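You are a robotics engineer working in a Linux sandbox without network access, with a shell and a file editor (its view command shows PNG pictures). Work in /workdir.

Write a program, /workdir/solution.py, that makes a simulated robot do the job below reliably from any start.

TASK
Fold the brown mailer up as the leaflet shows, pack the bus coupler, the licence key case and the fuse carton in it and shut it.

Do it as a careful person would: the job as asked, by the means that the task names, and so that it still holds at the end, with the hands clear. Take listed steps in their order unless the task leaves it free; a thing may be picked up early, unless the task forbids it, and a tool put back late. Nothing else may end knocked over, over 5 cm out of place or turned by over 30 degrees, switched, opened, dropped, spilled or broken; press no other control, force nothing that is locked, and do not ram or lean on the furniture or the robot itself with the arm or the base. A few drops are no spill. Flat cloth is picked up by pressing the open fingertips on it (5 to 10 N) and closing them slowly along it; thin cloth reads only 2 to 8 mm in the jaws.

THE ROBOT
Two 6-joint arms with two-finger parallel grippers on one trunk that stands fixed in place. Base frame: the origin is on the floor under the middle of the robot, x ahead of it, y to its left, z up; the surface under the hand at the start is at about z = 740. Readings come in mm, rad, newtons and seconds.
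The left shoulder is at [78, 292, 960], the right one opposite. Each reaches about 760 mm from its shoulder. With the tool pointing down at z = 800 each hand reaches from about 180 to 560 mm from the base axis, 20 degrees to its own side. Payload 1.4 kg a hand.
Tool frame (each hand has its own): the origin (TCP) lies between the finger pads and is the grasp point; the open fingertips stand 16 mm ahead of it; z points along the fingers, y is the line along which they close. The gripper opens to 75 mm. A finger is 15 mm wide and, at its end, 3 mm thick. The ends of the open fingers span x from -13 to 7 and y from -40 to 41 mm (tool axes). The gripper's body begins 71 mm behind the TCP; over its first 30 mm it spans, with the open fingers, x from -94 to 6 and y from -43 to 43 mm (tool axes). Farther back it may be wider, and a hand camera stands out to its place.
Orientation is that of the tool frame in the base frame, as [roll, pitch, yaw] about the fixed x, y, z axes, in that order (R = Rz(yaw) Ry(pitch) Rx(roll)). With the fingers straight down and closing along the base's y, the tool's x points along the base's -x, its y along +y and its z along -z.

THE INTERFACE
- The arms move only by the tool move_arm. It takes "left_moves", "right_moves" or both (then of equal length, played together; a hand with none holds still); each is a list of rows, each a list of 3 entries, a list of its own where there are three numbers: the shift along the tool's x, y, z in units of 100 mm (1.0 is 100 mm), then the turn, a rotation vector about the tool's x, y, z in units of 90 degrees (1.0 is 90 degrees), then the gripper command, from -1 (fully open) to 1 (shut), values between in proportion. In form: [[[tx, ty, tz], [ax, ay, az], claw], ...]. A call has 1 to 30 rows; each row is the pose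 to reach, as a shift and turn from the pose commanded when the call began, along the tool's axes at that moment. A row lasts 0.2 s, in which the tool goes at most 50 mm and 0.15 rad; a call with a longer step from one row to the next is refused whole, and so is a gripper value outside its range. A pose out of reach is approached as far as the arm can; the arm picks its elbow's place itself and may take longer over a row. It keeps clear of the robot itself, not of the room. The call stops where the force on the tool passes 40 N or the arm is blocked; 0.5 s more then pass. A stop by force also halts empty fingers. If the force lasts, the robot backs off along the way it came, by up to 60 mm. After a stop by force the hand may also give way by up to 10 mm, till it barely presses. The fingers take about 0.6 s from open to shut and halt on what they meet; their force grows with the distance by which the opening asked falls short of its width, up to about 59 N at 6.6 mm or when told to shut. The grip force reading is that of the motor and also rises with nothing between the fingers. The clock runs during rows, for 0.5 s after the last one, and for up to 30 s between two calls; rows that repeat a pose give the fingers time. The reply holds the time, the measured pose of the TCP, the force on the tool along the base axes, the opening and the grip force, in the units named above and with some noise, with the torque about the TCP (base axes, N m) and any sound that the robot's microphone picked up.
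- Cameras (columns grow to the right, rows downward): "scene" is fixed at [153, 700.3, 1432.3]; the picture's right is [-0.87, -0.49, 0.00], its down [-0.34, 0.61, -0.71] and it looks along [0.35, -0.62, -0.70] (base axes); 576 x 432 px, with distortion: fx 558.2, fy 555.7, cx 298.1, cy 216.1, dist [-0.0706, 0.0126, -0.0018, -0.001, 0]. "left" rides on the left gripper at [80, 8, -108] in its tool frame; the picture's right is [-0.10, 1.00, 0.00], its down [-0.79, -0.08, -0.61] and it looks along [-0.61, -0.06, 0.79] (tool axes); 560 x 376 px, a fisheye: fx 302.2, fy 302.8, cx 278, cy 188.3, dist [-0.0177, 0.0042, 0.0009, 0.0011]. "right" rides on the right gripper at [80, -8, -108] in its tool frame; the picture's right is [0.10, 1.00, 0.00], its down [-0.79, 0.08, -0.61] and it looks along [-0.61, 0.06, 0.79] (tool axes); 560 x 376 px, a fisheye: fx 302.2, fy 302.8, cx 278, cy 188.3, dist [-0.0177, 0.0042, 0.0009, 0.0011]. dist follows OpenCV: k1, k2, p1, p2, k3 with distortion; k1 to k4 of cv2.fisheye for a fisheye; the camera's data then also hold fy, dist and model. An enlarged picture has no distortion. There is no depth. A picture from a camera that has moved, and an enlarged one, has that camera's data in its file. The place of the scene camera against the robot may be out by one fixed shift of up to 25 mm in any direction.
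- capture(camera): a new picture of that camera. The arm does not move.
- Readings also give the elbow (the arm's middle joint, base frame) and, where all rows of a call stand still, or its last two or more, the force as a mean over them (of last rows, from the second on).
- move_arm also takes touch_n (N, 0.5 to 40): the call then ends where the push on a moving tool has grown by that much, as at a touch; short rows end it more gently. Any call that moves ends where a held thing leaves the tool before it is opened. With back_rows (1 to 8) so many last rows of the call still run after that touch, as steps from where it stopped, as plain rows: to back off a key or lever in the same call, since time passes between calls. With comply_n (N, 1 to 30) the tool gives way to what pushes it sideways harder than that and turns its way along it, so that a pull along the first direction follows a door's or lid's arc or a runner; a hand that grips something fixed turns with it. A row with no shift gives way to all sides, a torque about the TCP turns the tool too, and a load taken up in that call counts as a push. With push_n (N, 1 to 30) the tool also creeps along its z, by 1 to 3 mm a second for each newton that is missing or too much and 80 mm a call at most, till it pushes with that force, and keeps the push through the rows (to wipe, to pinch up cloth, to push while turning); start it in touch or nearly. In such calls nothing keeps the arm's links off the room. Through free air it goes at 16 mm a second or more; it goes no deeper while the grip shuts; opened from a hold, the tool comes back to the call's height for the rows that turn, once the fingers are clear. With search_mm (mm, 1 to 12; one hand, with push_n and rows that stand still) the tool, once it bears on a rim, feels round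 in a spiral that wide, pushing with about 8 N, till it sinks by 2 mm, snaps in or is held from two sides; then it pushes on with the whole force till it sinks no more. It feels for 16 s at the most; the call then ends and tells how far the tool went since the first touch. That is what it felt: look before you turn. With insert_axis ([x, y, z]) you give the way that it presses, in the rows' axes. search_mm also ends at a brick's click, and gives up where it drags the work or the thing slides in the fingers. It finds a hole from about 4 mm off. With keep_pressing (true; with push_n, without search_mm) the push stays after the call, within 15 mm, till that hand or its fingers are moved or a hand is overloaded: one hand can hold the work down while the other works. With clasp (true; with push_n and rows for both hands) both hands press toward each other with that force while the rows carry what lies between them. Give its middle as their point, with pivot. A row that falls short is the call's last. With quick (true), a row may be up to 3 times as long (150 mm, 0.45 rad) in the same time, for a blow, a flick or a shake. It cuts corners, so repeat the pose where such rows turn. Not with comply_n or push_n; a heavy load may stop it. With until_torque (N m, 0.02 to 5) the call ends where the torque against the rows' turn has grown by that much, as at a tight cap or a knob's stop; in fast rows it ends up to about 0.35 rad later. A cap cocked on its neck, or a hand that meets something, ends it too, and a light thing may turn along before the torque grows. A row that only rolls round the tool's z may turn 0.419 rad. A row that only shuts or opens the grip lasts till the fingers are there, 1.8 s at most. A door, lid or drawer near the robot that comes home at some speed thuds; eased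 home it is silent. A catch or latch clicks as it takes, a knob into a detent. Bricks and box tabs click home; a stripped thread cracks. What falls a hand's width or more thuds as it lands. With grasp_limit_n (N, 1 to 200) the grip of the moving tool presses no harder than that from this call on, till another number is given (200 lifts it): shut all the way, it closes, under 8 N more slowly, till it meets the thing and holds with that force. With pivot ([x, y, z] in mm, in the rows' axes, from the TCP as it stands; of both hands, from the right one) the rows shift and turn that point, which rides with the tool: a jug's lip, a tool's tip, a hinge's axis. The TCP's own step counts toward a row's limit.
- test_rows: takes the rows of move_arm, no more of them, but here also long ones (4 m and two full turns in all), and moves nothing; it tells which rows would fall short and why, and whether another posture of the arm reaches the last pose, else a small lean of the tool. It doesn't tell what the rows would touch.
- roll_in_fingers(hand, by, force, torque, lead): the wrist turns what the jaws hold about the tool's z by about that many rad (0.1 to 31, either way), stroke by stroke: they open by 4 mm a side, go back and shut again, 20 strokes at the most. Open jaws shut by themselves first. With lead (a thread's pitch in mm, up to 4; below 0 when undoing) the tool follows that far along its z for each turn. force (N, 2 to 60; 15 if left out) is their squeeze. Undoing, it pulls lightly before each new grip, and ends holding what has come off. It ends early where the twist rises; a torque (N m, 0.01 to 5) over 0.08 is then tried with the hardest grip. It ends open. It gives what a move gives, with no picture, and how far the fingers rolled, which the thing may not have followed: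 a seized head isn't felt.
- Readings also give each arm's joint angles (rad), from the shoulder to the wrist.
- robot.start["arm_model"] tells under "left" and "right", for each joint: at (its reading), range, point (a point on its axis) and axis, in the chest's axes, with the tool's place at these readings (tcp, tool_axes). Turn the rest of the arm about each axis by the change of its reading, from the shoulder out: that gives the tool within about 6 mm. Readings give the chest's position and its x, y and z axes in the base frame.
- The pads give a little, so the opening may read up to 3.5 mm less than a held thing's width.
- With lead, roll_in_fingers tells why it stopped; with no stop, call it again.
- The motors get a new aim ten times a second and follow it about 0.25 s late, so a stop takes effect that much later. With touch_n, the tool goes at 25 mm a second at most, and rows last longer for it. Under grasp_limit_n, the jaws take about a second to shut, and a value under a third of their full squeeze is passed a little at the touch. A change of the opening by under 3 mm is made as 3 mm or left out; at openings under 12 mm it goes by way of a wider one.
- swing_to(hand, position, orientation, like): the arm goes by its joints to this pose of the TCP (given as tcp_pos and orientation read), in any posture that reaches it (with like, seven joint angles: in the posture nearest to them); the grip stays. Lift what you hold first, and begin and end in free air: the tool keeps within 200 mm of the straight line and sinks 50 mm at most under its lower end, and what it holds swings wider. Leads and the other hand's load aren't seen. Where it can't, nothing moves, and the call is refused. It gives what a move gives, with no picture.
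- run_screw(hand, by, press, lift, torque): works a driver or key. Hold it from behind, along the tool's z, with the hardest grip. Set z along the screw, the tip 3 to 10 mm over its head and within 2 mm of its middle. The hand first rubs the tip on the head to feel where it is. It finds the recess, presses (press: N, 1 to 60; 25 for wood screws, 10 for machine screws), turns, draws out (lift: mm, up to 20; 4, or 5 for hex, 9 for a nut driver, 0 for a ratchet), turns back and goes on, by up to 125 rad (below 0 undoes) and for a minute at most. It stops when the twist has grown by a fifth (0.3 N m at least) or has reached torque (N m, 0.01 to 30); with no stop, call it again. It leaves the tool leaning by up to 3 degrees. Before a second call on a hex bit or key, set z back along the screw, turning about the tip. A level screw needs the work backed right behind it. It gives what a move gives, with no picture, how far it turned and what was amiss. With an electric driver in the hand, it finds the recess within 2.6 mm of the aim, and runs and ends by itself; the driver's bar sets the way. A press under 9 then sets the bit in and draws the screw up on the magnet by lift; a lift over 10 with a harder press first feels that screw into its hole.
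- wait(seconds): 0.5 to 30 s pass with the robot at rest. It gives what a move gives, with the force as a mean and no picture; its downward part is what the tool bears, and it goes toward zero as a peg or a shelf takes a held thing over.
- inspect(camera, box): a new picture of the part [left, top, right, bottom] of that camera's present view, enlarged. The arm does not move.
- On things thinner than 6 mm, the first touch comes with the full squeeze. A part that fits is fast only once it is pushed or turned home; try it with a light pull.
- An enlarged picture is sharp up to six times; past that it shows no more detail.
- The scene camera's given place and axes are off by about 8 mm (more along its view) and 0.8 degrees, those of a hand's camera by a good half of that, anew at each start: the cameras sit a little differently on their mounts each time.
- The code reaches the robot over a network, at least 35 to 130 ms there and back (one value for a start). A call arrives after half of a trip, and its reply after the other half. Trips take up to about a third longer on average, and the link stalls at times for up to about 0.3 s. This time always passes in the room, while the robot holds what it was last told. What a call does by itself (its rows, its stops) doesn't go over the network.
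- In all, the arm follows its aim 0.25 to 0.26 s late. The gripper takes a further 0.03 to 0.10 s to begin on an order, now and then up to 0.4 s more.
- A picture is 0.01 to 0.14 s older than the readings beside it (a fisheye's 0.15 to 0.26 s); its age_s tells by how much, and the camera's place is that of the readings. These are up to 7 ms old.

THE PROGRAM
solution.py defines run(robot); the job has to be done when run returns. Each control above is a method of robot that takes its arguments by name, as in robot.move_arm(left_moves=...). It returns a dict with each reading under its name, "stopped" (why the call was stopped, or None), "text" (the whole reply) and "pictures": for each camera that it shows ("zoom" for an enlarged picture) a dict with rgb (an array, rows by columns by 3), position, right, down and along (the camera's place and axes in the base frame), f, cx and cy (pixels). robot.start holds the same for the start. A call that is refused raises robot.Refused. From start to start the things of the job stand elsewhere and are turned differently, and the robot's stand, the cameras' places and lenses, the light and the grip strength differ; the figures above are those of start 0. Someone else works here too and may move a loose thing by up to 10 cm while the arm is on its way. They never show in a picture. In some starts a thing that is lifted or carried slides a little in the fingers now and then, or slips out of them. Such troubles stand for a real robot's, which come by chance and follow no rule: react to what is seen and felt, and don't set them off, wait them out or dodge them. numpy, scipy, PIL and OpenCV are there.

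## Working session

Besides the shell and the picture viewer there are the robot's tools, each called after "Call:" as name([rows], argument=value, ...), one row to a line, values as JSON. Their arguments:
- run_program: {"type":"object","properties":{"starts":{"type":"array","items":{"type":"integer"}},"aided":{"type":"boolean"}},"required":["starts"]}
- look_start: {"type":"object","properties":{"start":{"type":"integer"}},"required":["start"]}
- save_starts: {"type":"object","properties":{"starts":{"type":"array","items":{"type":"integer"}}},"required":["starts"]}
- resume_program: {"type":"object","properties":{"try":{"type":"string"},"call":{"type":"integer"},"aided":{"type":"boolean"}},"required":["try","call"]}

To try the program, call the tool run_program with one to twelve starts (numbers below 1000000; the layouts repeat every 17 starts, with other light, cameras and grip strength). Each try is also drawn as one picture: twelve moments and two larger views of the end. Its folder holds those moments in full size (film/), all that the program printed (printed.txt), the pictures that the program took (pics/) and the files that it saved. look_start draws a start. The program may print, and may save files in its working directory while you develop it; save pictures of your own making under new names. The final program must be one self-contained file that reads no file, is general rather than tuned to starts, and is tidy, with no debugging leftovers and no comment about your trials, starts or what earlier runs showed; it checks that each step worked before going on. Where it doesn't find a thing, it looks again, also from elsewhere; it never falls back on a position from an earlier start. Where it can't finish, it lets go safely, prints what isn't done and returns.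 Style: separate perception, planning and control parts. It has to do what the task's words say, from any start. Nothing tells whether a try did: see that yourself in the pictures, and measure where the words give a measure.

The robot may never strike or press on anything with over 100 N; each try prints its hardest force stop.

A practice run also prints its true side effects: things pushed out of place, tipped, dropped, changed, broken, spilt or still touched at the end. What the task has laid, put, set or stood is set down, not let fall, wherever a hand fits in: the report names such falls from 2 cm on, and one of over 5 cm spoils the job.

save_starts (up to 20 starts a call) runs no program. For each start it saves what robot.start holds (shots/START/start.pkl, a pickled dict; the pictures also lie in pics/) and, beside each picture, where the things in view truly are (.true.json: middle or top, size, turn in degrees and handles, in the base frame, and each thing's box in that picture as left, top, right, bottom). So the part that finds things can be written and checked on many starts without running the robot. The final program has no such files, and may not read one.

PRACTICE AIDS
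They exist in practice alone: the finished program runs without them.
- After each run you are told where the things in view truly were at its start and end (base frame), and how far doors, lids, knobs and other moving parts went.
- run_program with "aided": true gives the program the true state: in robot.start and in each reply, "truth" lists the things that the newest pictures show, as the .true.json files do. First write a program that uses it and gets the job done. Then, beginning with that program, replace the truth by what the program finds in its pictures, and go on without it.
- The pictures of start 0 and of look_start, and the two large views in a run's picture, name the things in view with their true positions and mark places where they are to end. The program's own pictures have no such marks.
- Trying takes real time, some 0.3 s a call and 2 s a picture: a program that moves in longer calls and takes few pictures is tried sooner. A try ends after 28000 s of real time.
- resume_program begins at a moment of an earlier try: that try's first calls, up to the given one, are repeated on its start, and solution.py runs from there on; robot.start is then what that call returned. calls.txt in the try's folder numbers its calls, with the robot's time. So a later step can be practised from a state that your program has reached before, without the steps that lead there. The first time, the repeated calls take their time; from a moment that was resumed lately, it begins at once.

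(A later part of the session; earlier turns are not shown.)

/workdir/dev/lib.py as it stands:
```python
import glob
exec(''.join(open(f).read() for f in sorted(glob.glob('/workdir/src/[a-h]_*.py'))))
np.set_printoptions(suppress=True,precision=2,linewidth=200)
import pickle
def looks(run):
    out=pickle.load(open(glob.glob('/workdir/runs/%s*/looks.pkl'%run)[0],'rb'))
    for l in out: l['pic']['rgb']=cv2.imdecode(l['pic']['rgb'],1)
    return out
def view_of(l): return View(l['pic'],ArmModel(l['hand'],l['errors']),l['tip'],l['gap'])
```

Call:
run_program(starts=[17,25,26,27,28,29,30,31], aided=true)

```text
start 17: the program ran to its end; ended at 380 s after 181 calls; force stops 0; side effects: none; picture: runs/080_start17/film.png
truly, at the start (base frame, mm): brown mailer middle [322.0, 86.0, 741.0], turned -57.0 degrees; bus coupler middle [506.0, -125.0, 748.0], turned 82.0 degrees; brown mailer inside top [325.0, 88.0, 743.0], turned -57.0 degrees; licence key case middle [243.0, -199.0, 748.0], turned 92.0 degrees; fuse carton middle [509.0, 365.0, 748.0], turned 171.0 degrees; brown mailer right front ear middle [308.0, -51.0, 741.0], turned to -0.0 degrees (shut 90.0, open 0.0); brown mailer right wall top middle [410.0, -51.0, 741.0], turned to -0.0 degrees (shut 90.0, open 0.0); brown mailer right outer wall middle [389.0, -18.0, 741.0], turned to -0.0 degrees (shut 90.0, open 0.0); brown mailer right inner wall middle [430.0, -83.0, 741.0], turned to -0.0 degrees (shut 90.0, open 0.0); brown mailer left outer wall middle [255.0, 191.0, 741.0], turned to -0.0 degrees (shut 90.0, open 0.0); brown mailer left wall top middle [234.0, 223.0, 741.0], turned to -0.0 degrees (shut 90.0, open 0.0); brown mailer left back ear middle [336.0, 223.0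, 741.0], turned to 0.0 degrees (shut 90.0, open 0.0); brown mailer front wall middle [249.0, 40.0, 741.0], turned to 0.0 degrees (shut 90.0, open 0.0); brown mailer left inner wall middle [214.0, 255.0, 741.0], turned to -0.0 degrees (shut 90.0, open 0.0); brown mailer left front ear middle [192.0, 131.0, 741.0], turned to -0.0 degrees (shut 90.0, open 0.0); brown mailer back wall middle [395.0, 133.0, 741.0], turned to -0.0 degrees (shut 90.0, open 0.0)
truly, at the end (base frame, mm): brown mailer middle [344.0, 15.0, 741.0], turned -8.0 degrees; bus coupler middle [576.0, -253.0, 748.0], turned 81.0 degrees; brown mailer inside top [344.0, 19.0, 743.0], turned -8.0 degrees; licence key case middle [243.0, -199.0, 748.0], turned 92.0 degrees; fuse carton middle [509.0, 365.0, 748.0], turned 171.0 degrees; brown mailer tuck flap middle [353.0, 82.0, 943.0], turned to -0.9 degrees (shut 90.0, open 0.0); folded blue t-shirt middle [395.0, -412.0, 771.0], turned -89.0 degrees; earplugs middle [202.0, -460.0, 762.0], turned -90.0 degrees; brown mailer left lid wing middle [250.0, 89.0, 861.0], turned to 0.4 degrees (shut 90.0, open 0.0); folded blue t-shirt middle [398.0, -408.0, 750.0], turned -91.0 degrees; brown mailer lid middle [352.0, 76.0, 862.0], turned to 0.6 degrees (shut 90.0, open 0.0); brown mailer left back ear middle [245.0, 88.0, 775.0], turned to -11.4 degrees (shut 90.0, open 0.0); brown mailer back wall middle [351.0, 69.0, 777.0], turned to 85.1 degrees (shut 90.0, open 0.0); brown mailer right lid wing middle [454.0, 62.0, 861.0], turned to -1.1 degrees (shut 90.0, open 0.0); brown mailer front wall middle [332.0, -71.0, 742.0], turned to 0.2 degrees (shut 90.0, open 0.0); brown mailer left front ear middle [226.0, -55.0, 742.0], turned to 0.1 degrees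 (shut 90.0, open 0.0)
truly, parts that move: brown mailer right front ear turns from 90 (shut) to 0 (open) degrees: -0 at the start, -0 to 0.2 on the way, 0.2 at the end; brown mailer right wall top turns from 90 (shut) to 0 (open) degrees: -0 at the start, -0 to -0 on the way, -0 at the end; brown mailer right outer wall turns from 90 (shut) to 0 (open) degrees: -0 at the start, -0 to 0.1 on the way, 0 at the end; brown mailer right inner wall turns from 90 (shut) to 0 (open) degrees: -0 at the start, -0 to -0 on the way, -0 at the end; brown mailer left outer wall turns from 90 (shut) to 0 (open) degrees: -0 at the start, -0 to 0.4 on the way, 0 at the end; brown mailer left wall top turns from 90 (shut) to 0 (open) degrees: -0 at the start, -0 to 0.1 on the way, 0 at the end; brown mailer left back ear turns from 90 (shut) to 0 (open) degrees: 0 at the start, -25.2 to 0.1 on the way, -11.4 at the end; brown mailer front wall turns from 90 (shut) to 0 (open) degrees: 0 at the start, 0 to 0.2 on the way, 0.2 at the end

start 25: the program ran to its end; ended at 946 s after 452 calls; force stops 0; side effects: none; picture: runs/080_start25/film.png
truly, at the start (base frame, mm): brown mailer middle [350.0, -95.0, 741.0], turned -68.0 degrees; bus coupler middle [263.0, -373.0, 748.0], turned 20.0 degrees; brown mailer inside top [354.0, -94.0, 743.0], turned -68.0 degrees; licence key case middle [538.0, -314.0, 748.0], turned 62.0 degrees; fuse carton middle [331.0, 236.0, 748.0], turned 119.0 degrees; brown mailer left outer wall middle [304.0, 20.0, 741.0], turned to -0.0 degrees (shut 90.0, open 0.0); brown mailer left wall top middle [289.0, 56.0, 741.0], turned to -0.0 degrees (shut 90.0, open 0.0); brown mailer left front ear middle [230.0, -27.0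, 741.0], turned to -0.0 degrees (shut 90.0, open 0.0); brown mailer left inner wall middle [275.0, 91.0, 741.0], turned to -0.0 degrees (shut 90.0, open 0.0); brown mailer left back ear middle [389.0, 37.0, 741.0], turned to 0.0 degrees (shut 90.0, open 0.0); brown mailer front wall middle [270.0, -128.0, 741.0], turned to 0.0 degrees (shut 90.0, open 0.0); brown mailer right front ear middle [311.0, -227.0, 741.0], turned to -0.0 degrees (shut 90.0, open 0.0); brown mailer back wall middle [431.0, -62.0, 741.0], turned to -0.0 degrees (shut 90.0, open 0.0); brown mailer right outer wall middle [396.0, -210.0, 741.0], turned to -0.0 degrees (shut 90.0, open 0.0); brown mailer left lid wing middle [471.0, 65.0, 741.0], turned to 0.0 degrees (shut 90.0, open 0.0); brown mailer right wall top middle [411.0, -246.0, 741.0], turned to -0.0 degrees (shut 90.0, open 0.0)
truly, at the end (base frame, mm): brown mailer middle [393.0, -2.0, 741.0], turned -87.0 degrees; bus coupler middle [391.0, -8.0, 751.0], turned 96.0 degrees; licence key case middle [388.0, -12.0, 767.0], turned 95.0 degrees; fuse carton middle [387.0, -1.0, 783.0], turned 95.0 degrees; brown mailer left wall top middle [389.0, 83.0, 813.0], turned to 88.9 degrees (shut 90.0, open 0.0); brown mailer right wall top middle [397.0, -87.0, 812.0], turned to 90.7 degrees (shut 90.0, open 0.0); brown mailer left outer wall middle [388.0, 86.0, 777.0], turned to 89.6 degrees (shut 90.0, open 0.0); folded blue t-shirt middle [395.0, -562.0, 771.0], turned -89.0 degrees; brown mailer left lid wing middle [391.0, 75.0, 784.0], turned to 89.2 degrees (shut 90.0, open 0.0); brown mailer left inner wall middle [389.0, 79.0, 778.0], turned to 90.5 degrees (shut 90.0, open 0.0); brown mailer right outer wall middle [397.0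, -91.0, 777.0], turned to 89.6 degrees (shut 90.0, open 0.0); black terminal plug middle [465.0, 482.0, 751.0], turned -96.0 degrees; brown mailer right lid wing middle [399.0, -79.0, 784.0], turned to 89.2 degrees (shut 90.0, open 0.0); brown mailer right inner wall middle [396.0, -84.0, 778.0], turned to 88.7 degrees (shut 90.0, open 0.0); folded blue t-shirt middle [398.0, -558.0, 750.0], turned -91.0 degrees; earplugs middle [202.0, -610.0, 762.0], turned -90.0 degrees
truly, parts that move: brown mailer left outer wall turns from 90 (shut) to 0 (open) degrees: -0 at the start, -0.1 to 90.3 on the way, 89.6 at the end; brown mailer left wall top turns from 90 (shut) to 0 (open) degrees: -0 at the start, -0 to 95.6 on the way, 88.9 at the end; brown mailer left front ear turns from 90 (shut) to 0 (open) degrees: -0 at the start, -10.4 to 149.5 on the way, 89.5 at the end; brown mailer left inner wall turns from 90 (shut) to 0 (open) degrees: -0 at the start, -0.1 to 111.4 on the way, 90.5 at the end; brown mailer left back ear turns from 90 (shut) to 0 (open) degrees: 0 at the start, -28.2 to 149.6 on the way, 89.5 at the end; brown mailer front wall turns from 90 (shut) to 0 (open) degrees: 0 at the start, 0 to 140.1 on the way, 89.3 at the end; brown mailer right front ear turns from 90 (shut) to 0 (open) degrees: -0 at the start, -10.4 to 152.6 on the way, 89.5 at the end; brown mailer back wall turns from 90 (shut) to 0 (open) degrees: -0 at the start, -0 to 147.4 on the way, 91.1 at the end

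start 26: the program ran to its end; ended at 732 s after 314 calls; force stops 0; side effects: none; picture: runs/080_start26/film.png
truly, at the start (base frame, mm): brown mailer middle [403.0, 153.0, 741.0], turned -62.0 degrees; bus coupler middle [359.0, -181.0, 748.0], turned -37.0 degrees; brown mailer inside top [407.0, 155.0, 743.0], turned -62.0 degrees; licence key case middle [547.0, -155.0, 748.0], turned -163.0 degrees; fuse carton middle [697.0, 395.0, 748.0], turned 154.0 degrees; brown mailer right front ear middle [379.0, 18.0, 741.0], turned to -0.0 degrees (shut 90.0, open 0.0); brown mailer front wall middle [327.0, 112.0, 741.0], turned to 0.0 degrees (shut 90.0, open 0.0); brown mailer left outer wall middle [345.0, 262.0, 741.0], turned to -0.0 degrees (shut 90.0, open 0.0); brown mailer left front ear middle [277.0, 208.0, 741.0], turned to -0.0 degrees (shut 90.0, open 0.0); brown mailer left wall top middle [326.0, 297.0, 741.0], turned to -0.0 degrees (shut 90.0, open 0.0); brown mailer left inner wall middle [309.0, 330.0, 741.0], turned to -0.0 degrees (shut 90.0, open 0.0); brown mailer right outer wall middle [462.0, 44.0, 741.0], turned to -0.0 degrees (shut 90.0, open 0.0); brown mailer right wall top middle [480.0, 9.0, 741.0], turned to -0.0 degrees (shut 90.0, open 0.0); brown mailer left back ear middle [428.0, 288.0, 741.0], turned to 0.0 degrees (shut 90.0, open 0.0); brown mailer right inner wall middle [498.0, -24.0, 741.0], turned to -0.0 degrees (shut 90.0, open 0.0); brown mailer back wall middle [480.0, 194.0, 741.0], turned to -0.0 degrees (shut 90.0, open 0.0)
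truly, at the end (base frame, mm): brown mailer middle [387.0, 19.0, 741.0], turned -5.0 degrees; bus coupler middle [297.0, -280.0, 748.0], turned -37.0 degrees; brown mailer inside top [387.0, 23.0, 743.0], turned -5.0 degrees; licence key case middle [628.0, -219.0, 748.0], turned -167.0 degrees; fuse carton middle [697.0, 395.0, 748.0], turned 154.0 degrees; earplugs middle [302.0, -460.0, 762.0], turned -90.0 degrees; brown mailer left lid wing middle [292.0, 128.0, 817.0], turned to -3.7 degrees (shut 90.0, open 0.0); brown mailer tuck flap middle [393.0, 103.0, 896.0], turned to -23.5 degrees (shut 90.0, open 0.0); brown mailer lid middle [395.0, 118.0, 817.0], turned to 86.3 degrees (shut 90.0, open 0.0); brown mailer left back ear middle [286.0, 110.0, 755.0], turned to 0.1 degrees (shut 90.0, open 0.0); folded blue t-shirt middle [496.0, -412.0, 771.0], turned -89.0 degrees; folded blue t-shirt middle [498.0, -408.0, 750.0], turned -91.0 degrees; brown mailer back wall middle [393.0, 103.0, 756.0], turned to 24.0 degrees (shut 90.0, open 0.0); brown mailer right lid wing middle [497.0, 112.0, 817.0], turned to -3.7 degrees (shut 90.0, open 0.0); brown mailer left front ear middle [273.0, -57.0, 742.0], turned to 0.1 degrees (shut 90.0, open 0.0); brown mailer front wall middle [380.0, -67.0, 742.0], turned to 0.2 degrees (shut 90.0, open 0.0)
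truly, parts that move: brown mailer right front ear turns from 90 (shut) to 0 (open) degrees: -0 at the start, -0 to 0.2 on the way, 0 at the end; brown mailer front wall turns from 90 (shut) to 0 (open) degrees: 0 at the start, 0 to 0.3 on the way, 0.2 at the end; brown mailer left outer wall turns from 90 (shut) to 0 (open) degrees: -0 at the start, -0 to 0.1 on the way, 0 at the end; brown mailer left front ear turns from 90 (shut) to 0 (open) degrees: -0 at the start, -0 to 0.2 on the way, 0.1 at the end; brown mailer left wall top turns from 90 (shut) to 0 (open) degrees: -0 at the start, -0 to -0 on the way, -0 at the end; brown mailer left inner wall turns from 90 (shut) to 0 (open) degrees: -0 at the start, -0 to -0 on the way, -0 at the end; brown mailer right outer wall turns from 90 (shut) to 0 (open) degrees: -0 at the start, -0 to 0.1 on the way, 0 at the end; brown mailer right wall top turns from 90 (shut) to 0 (open) degrees: -0 at the start, -0 to -0 on the way, -0 at the end

start 27: the program ran to its end; ended at 960 s after 456 calls; force stops 1, the hardest at 40 N; side effects: none; picture: runs/080_start27/film.png
truly, at the start (base frame, mm): brown mailer middle [407.0, 117.0, 741.0], turned -96.0 degrees; bus coupler middle [555.0, -187.0, 748.0], turned 165.0 degrees; brown mailer inside top [411.0, 117.0, 743.0], turned -96.0 degrees; licence key case middle [351.0, -192.0, 748.0], turned -108.0 degrees; fuse carton middle [566.0, 302.0, 748.0], turned -129.0 degrees; earplugs middle [302.0, -460.0, 762.0], turned -90.0 degrees; folded blue t-shirt middle [496.0, -412.0, 771.0], turned -89.0 degrees; folded blue t-shirt middle [498.0, -408.0, 750.0], turned -91.0 degrees; brown mailer front wall middle [321.0, 126.0, 741.0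], turned to 0.0 degrees (shut 90.0, open 0.0); brown mailer left front ear middle [333.0, 233.0, 741.0], turned to -0.0 degrees (shut 90.0, open 0.0); brown mailer left outer wall middle [419.0, 241.0, 741.0], turned to -0.0 degrees (shut 90.0, open 0.0); brown mailer right front ear middle [312.0, 18.0, 741.0], turned to -0.0 degrees (shut 90.0, open 0.0); brown mailer left wall top middle [423.0, 279.0, 741.0], turned to -0.0 degrees (shut 90.0, open 0.0); brown mailer left inner wall middle [427.0, 317.0, 741.0], turned to -0.0 degrees (shut 90.0, open 0.0); brown mailer right outer wall middle [395.0, -6.0, 741.0], turned to -0.0 degrees (shut 90.0, open 0.0); brown mailer back wall middle [494.0, 109.0, 741.0], turned to -0.0 degrees (shut 90.0, open 0.0)
truly, at the end (base frame, mm): brown mailer middle [352.0, -21.0, 741.0], turned -82.0 degrees; bus coupler middle [351.0, -39.0, 751.0], turned -78.0 degrees; brown mailer inside top [356.0, -20.0, 743.0], turned -82.0 degrees; licence key case middle [355.0, -28.0, 767.0], turned -83.0 degrees; fuse carton middle [348.0, -17.0, 783.0], turned 99.0 degrees; earplugs middle [302.0, -460.0, 762.0], turned -90.0 degrees; brown mailer right lid wing middle [387.0, -96.0, 862.0], turned to 84.3 degrees (shut 90.0, open 0.0); brown mailer left wall top middle [334.0, 110.0, 800.0], turned to 50.2 degrees (shut 90.0, open 0.0); brown mailer right wall top middle [363.0, -105.0, 813.0], turned to 88.1 degrees (shut 90.0, open 0.0); brown mailer left lid wing middle [366.0, 61.0, 862.0], turned to 84.7 degrees (shut 90.0, open 0.0); brown mailer left inner wall middle [339.0, 76.0, 810.0], turned to 67.4 degrees (shut 90.0, open 0.0); brown mailer right outer wall middle [364.0, -109.0, 777.0], turned to 89.6 degrees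 (shut 90.0, open 0.0); folded blue t-shirt middle [496.0, -412.0, 771.0], turned -89.0 degrees; brown mailer right inner wall middle [363.0, -102.0, 778.0], turned to 91.3 degrees (shut 90.0, open 0.0); brown mailer left outer wall middle [337.0, 89.0, 769.0], turned to 51.2 degrees (shut 90.0, open 0.0); brown mailer tuck flap middle [371.0, -18.0, 914.0], turned to 86.1 degrees (shut 90.0, open 0.0)
truly, parts that move: brown mailer front wall turns from 90 (shut) to 0 (open) degrees: 0 at the start, 0 to 140.2 on the way, 87.9 at the end; brown mailer left front ear turns from 90 (shut) to 0 (open) degrees: -0 at the start, -10.5 to 152.1 on the way, 89.5 at the end; brown mailer left outer wall turns from 90 (shut) to 0 (open) degrees: -0 at the start, -0 to 90.3 on the way, 51.2 at the end; brown mailer right front ear turns from 90 (shut) to 0 (open) degrees: -0 at the start, -10.5 to 149.3 on the way, 89.4 at the end; brown mailer left wall top turns from 90 (shut) to 0 (open) degrees: -0 at the start, -0 to 94.2 on the way, 50.2 at the end; brown mailer left inner wall turns from 90 (shut) to 0 (open) degrees: -0 at the start, -0 to 110.8 on the way, 67.4 at the end; brown mailer right outer wall turns from 90 (shut) to 0 (open) degrees: -0 at the start, -0 to 90.3 on the way, 89.6 at the end; brown mailer back wall turns from 90 (shut) to 0 (open) degrees: -0 at the start, -0 to 146.1 on the way, 90.9 at the end

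start 28: the program ran to its end; ended at 919 s after 436 calls; force stops 1, the hardest at 40 N; side effects: none; picture: runs/080_start28/film.png
truly, at the start (base frame, mm): brown mailer middle [321.0, -25.0, 741.0], turned -61.0 degrees; bus coupler middle [292.0, -301.0, 748.0], turned 17.0 degrees; brown mailer inside top [324.0, -23.0, 743.0], turned -61.0 degrees; licence key case middle [429.0, -309.0, 748.0], turned -86.0 degrees; fuse carton middle [584.0, 208.0, 748.0], turned -153.0 degrees; brown mailer left outer wall middle [260.0, 84.0, 741.0], turned to -0.0 degrees (shut 90.0, open 0.0); brown mailer left wall top middle [241.0, 117.0, 741.0], turned to -0.0 degrees (shut 90.0, open 0.0); brown mailer left front ear middle [193.0, 28.0, 741.0], turned to -0.0 degrees (shut 90.0, open 0.0); brown mailer left back ear middle [342.0, 111.0, 741.0], turned to 0.0 degrees (shut 90.0, open 0.0); brown mailer left inner wall middle [222.0, 151.0, 741.0], turned to -0.0 degrees (shut 90.0, open 0.0); brown mailer front wall middle [245.0, -67.0, 741.0], turned to 0.0 degrees (shut 90.0, open 0.0); brown mailer back wall middle [397.0, 18.0, 741.0], turned to -0.0 degrees (shut 90.0, open 0.0); brown mailer left lid wing middle [420.0, 149.0, 741.0], turned to 0.0 degrees (shut 90.0, open 0.0); brown mailer lid middle [471.0, 60.0, 741.0], turned to -0.0 degrees (shut 90.0, open 0.0); brown mailer right front ear middle [299.0, -160.0, 741.0], turned to -0.0 degrees (shut 90.0, open 0.0); brown mailer right outer wall middle [381.0, -133.0, 741.0], turned to -0.0 degrees (shut 90.0, open 0.0)
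truly, at the end (base frame, mm): brown mailer middle [375.0, 3.0, 741.0], turned -87.0 degrees; bus coupler middle [370.0, -1.0, 751.0], turned 93.0 degrees; licence key case middle [369.0, -3.0, 767.0], turned 95.0 degrees; fuse carton middle [368.0, 8.0, 783.0], turned 96.0 degrees; folded blue t-shirt middle [395.0, -512.0, 771.0], turned -89.0 degrees; brown mailer left wall top middle [371.0, 89.0, 813.0], turned to 89.7 degrees (shut 90.0, open 0.0); earplugs middle [202.0, -560.0, 762.0], turned -90.0 degrees; brown mailer right wall top middle [380.0, -82.0, 812.0], turned to 92.4 degrees (shut 90.0, open 0.0); folded blue t-shirt middle [398.0, -508.0, 750.0], turned -91.0 degrees; brown mailer left outer wall middle [371.0, 92.0, 777.0], turned to 89.6 degrees (shut 90.0, open 0.0); brown mailer left lid wing middle [374.0, 81.0, 784.0], turned to 89.2 degrees (shut 90.0, open 0.0); brown mailer left inner wall middle [371.0, 85.0, 778.0], turned to 89.7 degrees (shut 90.0, open 0.0); brown mailer right outer wall middle [380.0, -85.0, 777.0], turned to 89.6 degrees (shut 90.0, open 0.0); brown mailer right lid wing middle [381.0, -74.0, 784.0], turned to 89.2 degrees (shut 90.0, open 0.0); brown mailer right inner wall middle [379.0, -78.0, 778.0], turned to 87.0 degrees (shut 90.0, open 0.0); brown mailer right back ear middle [408.0, -80.0, 775.0], turned to 89.5 degrees (shut 90.0, open 0.0)
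truly, parts that move: brown mailer left outer wall turns from 90 (shut) to 0 (open) degrees: -0 at the start, -0 to 90.4 on the way, 89.6 at the end; brown mailer left wall top turns from 90 (shut) to 0 (open) degrees: -0 at the start, -0 to 93.9 on the way, 89.7 at the end; brown mailer left front ear turns from 90 (shut) to 0 (open) degrees: -0 at the start, -9.7 to 153.8 on the way, 89.5 at the end; brown mailer left back ear turns from 90 (shut) to 0 (open) degrees: 0 at the start, -26.4 to 152.9 on the way, 89.5 at the end; brown mailer left inner wall turns from 90 (shut) to 0 (open) degrees: -0 at the start, -0 to 111.3 on the way, 89.7 at the end; brown mailer front wall turns from 90 (shut) to 0 (open) degrees: 0 at the start, 0 to 139.8 on the way, 89.3 at the end; brown mailer back wall turns from 90 (shut) to 0 (open) degrees: -0 at the start, -0 to 146.1 on the way, 91.1 at the end; brown mailer left lid wing turns from 90 (shut) to 0 (open) degrees: 0 at the start, -0.7 to 150.9 on the way, 89.2 at the end

start 29: the program ran to its end; ended at 1071 s after 505 calls; force stops 1, the hardest at 40 N; side effects: none; picture: runs/080_start29/film.png
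truly, at the start (base frame, mm): brown mailer middle [506.0, 98.0, 741.0], turned 62.0 degrees; bus coupler middle [301.0, -159.0, 748.0], turned -120.0 degrees; brown mailer inside top [502.0, 100.0, 743.0], turned 62.0 degrees; licence key case middle [451.0, -189.0, 748.0], turned 101.0 degrees; fuse carton middle [547.0, 451.0, 748.0], turned 115.0 degrees; brown mailer left inner wall middle [413.0, -80.0, 741.0], turned to -0.0 degrees (shut 90.0, open 0.0); brown mailer left wall top middle [430.0, -46.0, 741.0], turned to -0.0 degrees (shut 90.0, open 0.0); brown mailer tuck flap middle [280.0, 215.0, 741.0], turned to -0.0 degrees (shut 90.0, open 0.0); brown mailer lid middle [353.0, 178.0, 741.0], turned to -0.0 degrees (shut 90.0, open 0.0); brown mailer left back ear middle [380.0, 42.0, 741.0], turned to 0.0 degrees (shut 90.0, open 0.0); brown mailer left outer wall middle [448.0, -12.0, 741.0], turned to -0.0 degrees (shut 90.0, open 0.0); brown mailer right lid wing middle [401.0, 269.0, 741.0], turned to 0.0 degrees (shut 90.0, open 0.0); brown mailer left lid wing middle [306.0, 86.0, 741.0], turned to 0.0 degrees (shut 90.0, open 0.0); brown mailer back wall middle [428.0, 138.0, 741.0], turned to -0.0 degrees (shut 90.0, open 0.0); brown mailer right back ear middle [480.0, 233.0, 741.0], turned to 0.0 degrees (shut 90.0, open 0.0); brown mailer left front ear middle [532.0, -37.0, 741.0], turned to -0.0 degrees (shut 90.0, open 0.0)
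truly, at the end (base frame, mm): brown mailer middle [384.0, 8.0, 741.0], turned -88.0 degrees; bus coupler middle [377.0, -1.0, 751.0], turned -90.0 degrees; brown mailer inside top [388.0, 9.0, 743.0], turned -88.0 degrees; licence key case middle [376.0, -5.0, 767.0], turned -88.0 degrees; fuse carton middle [374.0, 8.0, 783.0], turned 93.0 degrees; earplugs middle [302.0, -460.0, 762.0], turned -90.0 degrees; brown mailer left wall top middle [381.0, 94.0, 813.0], turned to 89.7 degrees (shut 90.0, open 0.0); folded blue t-shirt middle [495.0, -412.0, 771.0], turned -89.0 degrees; brown mailer right wall top middle [387.0, -77.0, 812.0], turned to 90.8 degrees (shut 90.0, open 0.0); brown mailer left outer wall middle [381.0, 97.0, 777.0], turned to 89.6 degrees (shut 90.0, open 0.0); folded blue t-shirt middle [498.0, -408.0, 750.0], turned -91.0 degrees; brown mailer left lid wing middle [383.0, 86.0, 784.0], turned to 89.2 degrees (shut 90.0, open 0.0); brown mailer left inner wall middle [381.0, 90.0, 778.0], turned to 89.7 degrees (shut 90.0, open 0.0); brown mailer right outer wall middle [387.0, -80.0, 777.0], turned to 89.6 degrees (shut 90.0, open 0.0); brown mailer right lid wing middle [389.0, -69.0, 784.0], turned to 89.2 degrees (shut 90.0, open 0.0); brown mailer right inner wall middle [387.0, -73.0, 778.0], turned to 88.7 degrees (shut 90.0, open 0.0)
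truly, parts that move: brown mailer left inner wall turns from 90 (shut) to 0 (open) degrees: -0 at the start, -0.1 to 106 on the way, 89.7 at the end; brown mailer left wall top turns from 90 (shut) to 0 (open) degrees: -0 at the start, -0 to 92 on the way, 89.7 at the end; brown mailer tuck flap turns from 90 (shut) to 0 (open) degrees: -0 at the start, -0.9 to 130.2 on the way, 88 at the end; brown mailer lid turns from 90 (shut) to 0 (open) degrees: -0 at the start, -5 to 91.7 on the way, 91.7 at the end; brown mailer left back ear turns from 90 (shut) to 0 (open) degrees: 0 at the start, -24.4 to 148.6 on the way, 89.5 at the end; brown mailer left outer wall turns from 90 (shut) to 0 (open) degrees: -0 at the start, -0 to 90.3 on the way, 89.6 at the end; brown mailer right lid wing turns from 90 (shut) to 0 (open) degrees: 0 at the start, 0 to 147.8 on the way, 89.2 at the end; brown mailer left lid wing turns from 90 (shut) to 0 (open) degrees: 0 at the start, -0.8 to 150.6 on the way, 89.2 at the end

start 30: the program ran to its end; ended at 996 s after 459 calls; force stops 0; side effects: none; picture: runs/080_start30/film.png
truly, at the start (base frame, mm): brown mailer middle [463.0, 64.0, 741.0], turned 124.0 degrees; bus coupler middle [301.0, -253.0, 748.0], turned -111.0 degrees; brown mailer inside top [460.0, 62.0, 743.0], turned 124.0 degrees; licence key case middle [500.0, -251.0, 748.0], turned 60.0 degrees; fuse carton middle [461.0, 307.0, 748.0], turned 95.0 degrees; brown mailer left lid wing middle [380.0, -118.0, 741.0], turned to 0.0 degrees (shut 90.0, open 0.0); brown mailer tuck flap middle [253.0, -79.0, 741.0], turned to -0.0 degrees (shut 90.0, open 0.0); brown mailer left back ear middle [453.0, -73.0, 741.0], turned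 to 0.0 degrees (shut 90.0, open 0.0); brown mailer lid middle [321.0, -33.0, 741.0], turned to -0.0 degrees (shut 90.0, open 0.0); brown mailer right lid wing middle [263.0, 52.0, 741.0], turned to 0.0 degrees (shut 90.0, open 0.0); brown mailer right back ear middle [332.0, 105.0, 741.0], turned to 0.0 degrees (shut 90.0, open 0.0); brown mailer back wall middle [391.0, 15.0, 741.0], turned to -0.0 degrees (shut 90.0, open 0.0); brown mailer right wall top middle [371.0, 198.0, 741.0], turned to -0.0 degrees (shut 90.0, open 0.0); brown mailer right outer wall middle [393.0, 166.0, 741.0], turned to -0.0 degrees (shut 90.0, open 0.0); brown mailer right inner wall middle [350.0, 230.0, 741.0], turned to -0.0 degrees (shut 90.0, open 0.0); brown mailer left wall top middle [555.0, -70.0, 741.0], turned to -0.0 degrees (shut 90.0, open 0.0)
truly, at the end (base frame, mm): brown mailer middle [400.0, 0.0, 741.0], turned -90.0 degrees; brown mailer inside top [404.0, 0.0, 743.0], turned -90.0 degrees; licence key case middle [393.0, -7.0, 767.0], turned 90.0 degrees; fuse carton middle [410.0, -10.0, 783.0], turned 89.0 degrees; folded blue t-shirt middle [395.0, -462.0, 771.0], turned -89.0 degrees; folded blue t-shirt middle [398.0, -458.0, 750.0], turned -91.0 degrees; earplugs middle [202.0, -510.0, 762.0], turned -90.0 degrees; brown mailer right wall top middle [399.0, -85.0, 813.0], turned to 89.3 degrees (shut 90.0, open 0.0); brown mailer left wall top middle [400.0, 85.0, 813.0], turned to 86.9 degrees (shut 90.0, open 0.0); brown mailer left front ear middle [371.0, 86.0, 776.0], turned to 89.5 degrees (shut 90.0, open 0.0); brown mailer right outer wall middle [399.0, -88.0, 777.0], turned to 89.6 degrees (shut 90.0, open 0.0); brown mailer left outer wall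 middle [400.0, 89.0, 777.0], turned to 89.6 degrees (shut 90.0, open 0.0); brown mailer right lid wing middle [401.0, -77.0, 784.0], turned to 89.2 degrees (shut 90.0, open 0.0); brown mailer right inner wall middle [399.0, -81.0, 778.0], turned to 90.1 degrees (shut 90.0, open 0.0); brown mailer left inner wall middle [400.0, 82.0, 778.0], turned to 92.5 degrees (shut 90.0, open 0.0); brown mailer left lid wing middle [402.0, 78.0, 784.0], turned to 89.2 degrees (shut 90.0, open 0.0)
truly, parts that move: brown mailer left lid wing turns from 90 (shut) to 0 (open) degrees: 0 at the start, -1.2 to 148.8 on the way, 89.2 at the end; brown mailer tuck flap turns from 90 (shut) to 0 (open) degrees: -0 at the start, -1.3 to 124.8 on the way, 88 at the end; brown mailer left back ear turns from 90 (shut) to 0 (open) degrees: 0 at the start, -17.9 to 151.2 on the way, 89.5 at the end; brown mailer lid turns from 90 (shut) to 0 (open) degrees: -0 at the start, -2.1 to 91.6 on the way, 91.6 at the end; brown mailer right lid wing turns from 90 (shut) to 0 (open) degrees: 0 at the start, 0 to 151.2 on the way, 89.2 at the end; brown mailer right back ear turns from 90 (shut) to 0 (open) degrees: 0 at the start, -17.9 to 145.3 on the way, 89.5 at the end; brown mailer back wall turns from 90 (shut) to 0 (open) degrees: -0 at the start, -0 to 143.1 on the way, 91.1 at the end; brown mailer right wall top turns from 90 (shut) to 0 (open) degrees: -0 at the start, -0 to 90.6 on the way, 89.3 at the end

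start 31: the program ran to its end; ended at 712 s after 304 calls; force stops 1, the hardest at 40 N; side effects: none; picture: runs/080_start31/film.png
truly, at the start (base frame, mm): brown mailer middle [437.0, -77.0, 741.0], turned -55.0 degrees; bus coupler middle [336.0, -365.0, 748.0], turned 114.0 degrees; brown mailer inside top [440.0, -74.0, 743.0], turned -55.0 degrees; licence key case middle [458.0, -339.0, 748.0], turned -165.0 degrees; fuse carton middle [471.0, 195.0, 748.0], turned -151.0 degrees; brown mailer left inner wall middle [321.0, 87.0, 741.0], turned to -0.0 degrees (shut 90.0, open 0.0); brown mailer left wall top middle [343.0, 56.0, 741.0], turned to -0.0 degrees (shut 90.0, open 0.0); brown mailer left front ear middle [305.0, -38.0, 741.0], turned to -0.0 degrees (shut 90.0, open 0.0); brown mailer left outer wall middle [366.0, 25.0, 741.0], turned to -0.0 degrees (shut 90.0, open 0.0); brown mailer right front ear middle [429.0, -214.0, 741.0], turned to -0.0 degrees (shut 90.0, open 0.0); brown mailer front wall middle [366.0, -127.0, 741.0], turned to 0.0 degrees (shut 90.0, open 0.0); brown mailer left back ear middle [445.0, 61.0, 741.0], turned to 0.0 degrees (shut 90.0, open 0.0); brown mailer right outer wall middle [508.0, -178.0, 741.0], turned to -0.0 degrees (shut 90.0, open 0.0); brown mailer back wall middle [508.0, -27.0, 741.0], turned to -0.0 degrees (shut 90.0, open 0.0); brown mailer right wall top middle [531.0, -210.0, 741.0], turned to -0.0 degrees (shut 90.0, open 0.0); brown mailer left lid wing middle [518.0, 106.0, 741.0], turned to 0.0 degrees (shut 90.0, open 0.0)
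truly, at the end (base frame, mm): brown mailer middle [424.0, -12.0, 741.0], turned -94.0 degrees; bus coupler middle [336.0, -365.0, 748.0], turned 114.0 degrees; brown mailer inside top [428.0, -12.0, 743.0], turned -94.0 degrees; licence key case middle [458.0, -339.0, 748.0], turned -165.0 degrees; fuse carton middle [630.0, 263.0, 748.0], turned -151.0 degrees; brown mailer right inner wall middle [409.0, -212.0, 744.0], turned to 0.8 degrees (shut 90.0, open 0.0); brown mailer right lid wing middle [481.0, -119.0, 861.0], turned to 0.1 degrees (shut 90.0, open 0.0); brown mailer right wall top middle [412.0, -174.0, 742.0], turned to 1.2 degrees (shut 90.0, open 0.0); brown mailer left wall top middle [435.0, 131.0, 791.0], turned to 34.7 degrees (shut 90.0, open 0.0); brown mailer left inner wall middle [433.0, 102.0, 812.0], turned to 73.8 degrees (shut 90.0, open 0.0); brown mailer right front ear middle [385.0, -95.0, 778.0], turned to 87.3 degrees (shut 90.0, open 0.0); brown mailer right outer wall middle [415.0, -135.0, 742.0], turned to 0.4 degrees (shut 90.0, open 0.0); brown mailer left lid wing middle [497.0, 86.0, 861.0], turned to -1.8 degrees (shut 90.0, open 0.0); brown mailer left front ear middle [398.0, 76.0, 778.0], turned to 87.8 degrees (shut 90.0, open 0.0); earplugs middle [302.0, -610.0, 762.0], turned -90.0 degrees; brown mailer right back ear middle [450.0, -100.0, 778.0], turned to 86.4 degrees (shut 90.0, open 0.0)
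truly, parts that move: brown mailer left inner wall turns from 90 (shut) to 0 (open) degrees: -0 at the start, -0 to 122.7 on the way, 73.8 at the end; brown mailer left wall top turns from 90 (shut) to 0 (open) degrees: -0 at the start, -0 to 63.9 on the way, 34.7 at the end; brown mailer left front ear turns from 90 (shut) to 0 (open) degrees: -0 at the start, -10 to 150.2 on the way, 87.8 at the end; brown mailer left outer wall turns from 90 (shut) to 0 (open) degrees: -0 at the start, -0 to 90.4 on the way, 40.4 at the end; brown mailer right front ear turns from 90 (shut) to 0 (open) degrees: -0 at the start, -10 to 148.9 on the way, 87.3 at the end; brown mailer front wall turns from 90 (shut) to 0 (open) degrees: 0 at the start, 0 to 140 on the way, 82.9 at the end; brown mailer left back ear turns from 90 (shut) to 0 (open) degrees: 0 at the start, -23 to 153 on the way, 90.2 at the end; brown mailer right outer wall turns from 90 (shut) to 0 (open) degrees: -0 at the start, -0 to 9.9 on the way, 0.4 at the end
```

```bash
cd /workdir; paste - - - < tmp/mem.txt | awk '{print $1,$4,$9}' | sed -n '1~6p'; for s in 17 26 27 31; do echo $s; cut -c1-210 runs/080_start$s/out.txt; done; for s in 25 28 29 30; do echo $s; grep -v '^obs\|^==' runs/080_start$s/out.txt | cut -c1-150; grep obs runs/080_start$s/out.txt | tail -1; done
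```

```text
11:38:30 376 1
11:41:30 1214 17
11:44:30 1148 15
11:47:31 1066 13
11:50:31 957 11
11:53:32 369 1
17
gauge [-1.9  1.2  0.3]
[14, 2, 2, 2] Route(via=(320.3, 87.4, 32.6 deg), sideways=(350.0, 10.0, 90.0 deg), ahead=(395.0, 0.0, 0.0 deg)) {'bus coupler': (574.0, -249.0, 82.0 deg), 'licence key case': (243.0, -197.0, -86.0 deg), 'fuse c
== make_room 91 t=175
obs 115 r 339,20,83 e-2,1,-0 B-1/0 F1/0 L1/-0
obs 139 r 340,17,82 e-2,1,-0 B84/85 F0/0 L4/1
>> 141 Starting the front fold again: a pose was out of reach
let_go 141 a pose was out of reach
obs 153 r 340,16,82 e-2,0,-0 B85/85 F1/0 L2/1
>> 155 Starting the front fold again: a pose was out of reach
let_go 155 a pose was out of reach
obs 167 r 340,16,82 e-2,0,-0 B84/85 F1/0 L3/1
>> 169 Starting the front fold again: a pose was out of reach
let_go 169 a pose was out of reach
obs 181 r 340,16,82 e-2,0,-0 B84/85 F1/0 L4/1
FAIL 181 <run_path>.Failure: the front would not fold [('run', 1954), ('script', 1981), ('stages', 1973), ('raise_ends', 1818), ('achieve', 1808)]
26
gauge [-6.6  2.7 -0.4]
[14, 2, 2, 2] Route(via=(398.2, 154.9, 28.1 deg), sideways=(390.0, 10.0, 90.0 deg), ahead=(395.0, 0.0, 0.0 deg)) {'bus coupler': (286.0, -277.0, -38.0 deg), 'licence key case': (622.0, -215.0, 14.0 deg), 'fuse 
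== make_room 122 t=219
obs 146 r 379,23,85 e-1,-0,1 B22/19 F1/0 L82/86
obs 170 r 379,22,85 e-1,-1,1 B25/22 F1/0 L80/86
obs 194 r 380,24,85 e-0,1,1 B26/24 F-1/0 L80/86
obs 218 r 380,22,85 e-1,-0,1 B26/23 F0/0 L80/86
obs 242 r 379,22,85 e-1,-1,1 B26/24 F1/0 L80/86
obs 266 r 379,23,85 e-1,-0,1 B26/24 F0/0 L80/86
obs 290 r 379,22,85 e-1,-1,1 B26/24 F1/0 L80/86
obs 314 r 379,21,85 e-1,-0,1 B26/24 F1/0 L80/86
FAIL 314 <run_path>.Failure: the back would not fold [('run', 1954), ('script', 1981), ('stages', 1973), ('raise_ends', 1817), ('achieve', 1808)]
27
gauge [-10.6   0.7   0.1]
[14, 2, 2, 2, 2] Route(via=(396.5, 117.1, -5.6 deg), sideways=(390.0, 10.0, 90.0 deg), ahead=(395.0, 0.0, 0.0 deg)) {'bus coupler': (603.0, -232.0, -14.0 deg), 'licence key case': (282.0, -260.0, 74.0 deg), 'fu
== make_room 123 t=228
obs 147 r 381,8,89 e-1,-1,-1 B84/85 F1/0 L5/-0
obs 170 r 381,11,88 e-2,-0,0 B67/71 F81/83 L10/-0
obs 183 r 392,-3,1 e-1,-4,-0 B70/72 F90/89 L5/-0
== raise_ends 183 t=377
obs 203 r 391,1,1 e-1,-1,-0 B63/63 F89/89 L-0/-0 rbe86/85 rfe81/88
obs 231 l 391,1,1 e0,-1,-0 B66/64 F90/88 L-3/-0 lbe94/89 lfe89/90
== turn_in_ears 231 t=504
>> 248 Starting the left outer fold again: stopped in row 2 (left hand): the force on the tool passed its limit at 40 N (the readings are from after the stop); the commanded pose is now the measured one
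let_go 248 stopped in row 2 (left hand): the force on the tool passed its limit at 40 N (the readings
obs 261 l 398,-4,-0 e0,-3,1 B86/84 F89/87 L-5/-1 lo86/90 lt97/70 li91/107
obs 289 r 398,-0,-0 e-0,-1,-1 B85/84 F88/88 L-2/-1 ro88/90 rt89/91 ri89/89
== roll_sides 289 t=639
obs 315 r 400,0,-6 e-1,-0,-0 B83/83 F85/84 L-2/-2
obs 337 r 400,1,-6 e-1,0,0 B83/83 F86/84 L-1/-2
obs 359 l 402,3,-6 e1,2,-0 B85/83 F84/84 L-4/-2
[  1.4 -17.   11. ] [ 6.4 -7.5 27. ] [ 0.9  7.1 43. ]
== pack_things 359 t=761
obs 399 r 388,4,-5 e-2,-1,0 B86/86 F85/84 L2/2 rw91/90 T74/73
obs 421 l 387,11,-4 e1,4,1 B94/90 F88/88 L-5/0 lw95/89
== fold_flaps 421 t=897
obs 456 r 340,-21,8 e-1,-0,-0 B91/91 F108/88 L0/-1 T85/86
FAIL 456 <run_path>.Failure: the lid would not fold [('run', 1954), ('script', 1981), ('stages', 1973), ('shut', 1838), ('achieve', 1808)]
31
gauge [-1.7  1.7 -0.4]
[14, 2, 2, 2] Route(via=(435.3, -74.8, 35.2 deg), sideways=(390.0, 10.0, 90.0 deg), ahead=(395.0, 0.0, 0.0 deg)) {'bus coupler': (333.0, -365.0, -66.0 deg), 'licence key case': (456.0, -341.0, 14.0 deg), 'fuse 
== make_room 91 t=174
obs 115 r 386,6,90 e-1,2,1 B83/84 F1/0 L4/0
obs 138 r 386,8,90 e-0,1,0 B69/70 F83/83 L3/0
obs 151 r 397,-0,1 e1,-2,0 B70/72 F88/88 L5/0
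== raise_ends 151 t=326
obs 171 r 396,3,0 e-0,0,1 B63/62 F89/88 L-0/0 rbe91/87 rfe81/88
obs 199 l 393,5,1 e-2,2,0 B64/63 F90/88 L-1/0 lbe90/87 lfe84/88
== turn_in_ears 199 t=454
obs 239 l 396,3,1 e-2,2,1 B78/77 F90/88 L-2/0 lo54/52 lt6/35 li93/74
>> 251 Starting the left outer fold again: stopped in row 9 (left hand): the force on the tool passed its limit at 40 N (the readings are from after the stop); the commanded pose is now the measured one
let_go 251 stopped in row 9 (left hand): the force on the tool passed its limit at 40 N (the readings
obs 264 l 431,-9,-6 e-2,2,0 B85/82 F82/83 L-3/0 lo53/52 lt22/35 li86/74
obs 276 l 392,1,1 e-2,2,0 B79/78 F90/88 L-4/0
>> 291 Starting the left outer fold again: stopped in row 19 (left hand): the arm was blocked; the commanded pose is now the measured one
let_go 291 stopped in row 19 (left hand): the arm was blocked; the commanded pose is now the measured
obs 304 l 421,-7,-4 e-1,3,0 B86/84 F83/83 L-4/-0 lo41/40 lt55/35 li56/74
FAIL 304 <run_path>.Failure: the left outer and the left top and the left inner would not fold [('run', 1954), ('script', 1981), ('stages', 1973), ('roll_sides', 1827), ('achieve', 1808)]
25
gauge [ 5.4  2.6 -0.1]
[14, 2, 2, 2, 2] Route(via=(306.4, -142.4, 22.3 deg), sideways=(350.0, 10.0, 90.0 deg), ahead=(395.0, 0.0, 0.0 deg)) {'bus coupler': (270.0, -374.0, 2
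[-6.5 -7.9 11. ] [ -9.4 -12.   27. ] [-8.8  1.  43. ]
FAIL 452 <run_path>.Failure: the lid would not fold [('run', 1954), ('script', 1981), ('stages', 1973), ('shut', 1838), ('achieve', 1808)]
obs 452 r 398,0,3 e0,-0,-0 B92/91 F89/89 L85/92 T113/88
28
gauge [ 4.5  1.4 -0.1]
[14, 2, 2, 2, 2] Route(via=(325.6, -22.8, 29.4 deg), sideways=(390.0, 10.0, 90.0 deg), ahead=(395.0, 0.0, 0.0 deg)) {'bus coupler': (297.0, -299.0, 18
>> 260 Starting the right outer fold again: stopped in row 2 (right hand): the force on the tool passed its limit at 40 N (the readings are from after
let_go 260 stopped in row 2 (right hand): the force on the tool passed its limit at 40 N (the reading
[-11.5  -4.   11. ] [-12.6  -6.   27. ] [-13.4   6.   43. ]
FAIL 436 <run_path>.Failure: the lid would not fold [('run', 1954), ('script', 1981), ('stages', 1973), ('shut', 1838), ('achieve', 1808)]
obs 436 r 379,5,3 e0,1,-0 B93/91 F90/89 L85/92 T109/88
29
gauge [ 7.1 -5.8 -0. ]
[14, 2, 2, 2, 2] Route(via=(513.2, 91.6, 152.0 deg), sideways=(390.0, 10.0, 90.0 deg), ahead=(395.0, 0.0, 0.0 deg)) {'bus coupler': (288.0, -279.0, 58
>> 308 Starting the right outer fold again: stopped in row 1 (right hand): the force on the tool passed its limit at 40 N (the readings are from after
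let_go 308 stopped in row 1 (right hand): the force on the tool passed its limit at 40 N (the reading
[-14.   -2.6  11. ] [-15.9  -6.7  27. ] [-17.5   7.3  43. ]
obs 505 r 390,0,1 e-1,-2,-1 B93/91 F90/89 L86/92 T92/88
30
gauge [-15.3  -1.6   0. ]
[14, 2, 2, 2, 2, 2] Route(via=(448.2, 62.4, -145.9 deg), sideways=(390.0, 10.0, 90.0 deg), ahead=(395.0, 0.0, 0.0 deg)) {'bus coupler': (285.0, -254.0
[14.6 -3.9 11. ] [ 9.5 -3.1 27. ] [26.7 -6.4 43. ]
obs 459 r 383,-2,-1 e-1,-0,-1 B92/91 F90/89 L86/92 T105/88
```

```bash
cd /workdir; python3 dev/lg.py 080_start26 122 138 | cut -c1-170; echo;  python3 dev/lg.py 080_start27 123 139 | cut -c1-170; echo; python3 dev/lg.py 080_start17 92 108 | cut -c1-170
```

```text
122  |  | [0 0] 0 
123  r[-127 -1 128] F[1 0 -1] g0 |  | [0 0] 0 
124  r[-28 0 16] F[0 0 0] g0 |  | [0 0] 0 
125  r[-30 2 -2] F[ 1 -1 -14] g0 |  | [0 0] 0 
126  l[298 0 100] F[0 0 0] g0 r[-31 1 -2] F[ 1 -1 -15] g0 |  | [0 0] 0 
127  l[295 0 13] F[0 0 -1] g0 r[-31 1 -2] F[ 1 -1 -15] g0 |  | [0 0] 0 
128  l[295 -3 0] F[0 0 -5] g0 r[-31 1 -2] F[ 1 -1 -15] g0 |  | [0 0] 0 
129  l[287 -2 0] F[-4 0 -6] g0 r[-31 1 -2] F[ 1 -1 -15] g0 |  | [0 0] 0 
130  l[273 2 57] F[0 1 1] g0 r[-31 1 -2] F[ 1 -1 -15] g0 | B=9 L=8 T=3 | [0 0] 0 
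131  l[116 -4 75] F[-1 2 -3] g0 r[-32 1 -2] F[ 2 -1 -15] g0 | B=7 L=89 | [0 0] -1 
132  l[-2 -4 38] F[-6 -1 -12] g0 r[-34 2 -2] F[ 3 -1 -16] g0 | B=48 L=141 T=-23 llw=-12 rlw=-12 | [0 0] -1 
134  l[74 -2 53] F[2 1 -1] g0 r[-34 2 -2] F[ 3 -1 -16] g0 | B=17 L=131 T=-12 llw=-4 rlw=-4 | [0 0] -1 
135  l[249 1 108] F[1 0 1] g0 r[-34 2 -2] F[ 3 -1 -16] g0 | B=19 L=86 T=-12 | [0 0] -1 
136  r[-34 2 -2] F[ 3 -1 -16] g0 | B=19 L=86 | [0 0] -1 
137  r[-33 3 6] F[-1 0 0] g0 | B=19 L=86 | [0 0] -1 
138  r[-109 3 100] F[0 0 1] g0 | B=19 L=86 T=-12 | [0 0] -1 

123  |  | [0 0] 0 
124  r[-128 0 127] F[1 0 0] g0 |  | [0 0] 0 
125  r[-29 0 16] F[1 0 -1] g0 |  | [0 0] 0 
126  r[-31 1 -1] F[ 1 0 -15] g0 |  | [0 0] 0 
127  l[298 -1 99] F[0 0 0] g0 r[-30 1 -1] F[ 1 0 -15] g0 |  | [0 0] 0 
128  l[296 0 11] F[0 0 1] g0 r[-30 1 -1] F[ 1 0 -15] g0 |  | [0 0] 0 
129  l[297 -3 -1] F[0 0 -5] g0 r[-30 1 -1] F[ 1 0 -15] g0 |  | [0 0] 0 
130  l[287 -3 -1] F[-3 0 -6] g0 r[-31 1 -1] F[ 1 0 -15] g0 |  | [0 0] 0 
131  l[274 2 56] F[0 2 2] g0 r[-31 1 -1] F[ 1 0 -15] g0 | B=9 L=8 T=3 | [0 0] 0 
132  l[118 -6 68] F[-3 0 0] g0 r[-32 1 -1] F[ 1 0 -16] g0 | B=42 L=12 | [0 0] 0 
133  l[9 1 28] F[-13 -3 -14] g0 r[-32 1 -1] F[ 1 0 -16] g0 | B=145 L=-4 lbe=-20 rbe=-20 | [0 0] 0 
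135  l[77 -2 48] F[0 0 0] g0 r[-32 1 -1] F[ 1 0 -16] g0 | B=85 lbe=-12 rbe=-12 | [-1  0] 0 
136  l[251 2 107] F[1 0 1] g0 r[-32 1 -1] F[ 1 0 -16] g0 | B=85 lbe=-12 rbe=-12 | [-1  0] 0 
137  r[-32 1 -1] F[ 1 0 -16] g0 | B=85 lbe=-12 rbe=-12 | [-1  0] 0 
138  r[-32 3 7] F[-1 0 0] g0 | B=85 lbe=-12 rbe=-12 | [-1  0] 0 
139  r[-107 2 101] F[-1 0 1] g0 | B=85 lbe=-12 | [-1  0] 0 

92  r[-128 -1 126] F[1 0 0] g0 |  | [0 0] 0 
93  r[-28 0 15] F[1 0 -1] g0 |  | [0 0] 0 
94  r[-31 0 0] F[ 1 0 -16] g0 |  | [0 0] 0 
95  l[299 0 102] F[0 0 -1] g0 r[-31 0 0] F[ 1 0 -16] g0 |  | [0 0] 0 
96  l[295 0 13] F[0 0 -1] g0 r[-31 0 0] F[ 1 0 -16] g0 |  | [0 0] 0 
97  l[295 -4 -2] F[0 0 -4] g0 r[-31 0 0] F[ 1 0 -16] g0 |  | [0 0] 0 
98  l[288 -2 -2] F[-3 0 -6] g0 r[-31 0 0] F[ 1 0 -16] g0 |  | [0 0] 0 
99  l[272 3 60] F[0 0 0] g0 r[-31 0 0] F[ 1 0 -16] g0 |  | [0 0] 0 
100  l[113 0 70] F[-1 0 -1] g0 r[-31 0 0] F[ 1 0 -16] g0 |  | [0 0] 0 
101  l[9 9 3] F[-2 -1 -3] g0 r[-31 0 0] F[ 1 0 -16] g0 |  | [0 0] 0 
103  l[77 -1 48] F[0 1 0] g0 r[-31 0 0] F[ 1 0 -16] g0 |  | [0 0] 0 
104  l[249 0 108] F[1 0 1] g0 r[-31 0 0] F[ 1 0 -16] g0 |  | [0 0] 0 
105  r[-30 1 0] F[ 1 0 -16] g0 |  | [0 0] 0 
106  r[-30 2 9] F[-1 0 0] g0 |  | [0 0] 0 
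107  r[-106 2 102] F[-2 0 2] g0 |  | [0 0] 0 
108  |  | [0 0] 0 
```

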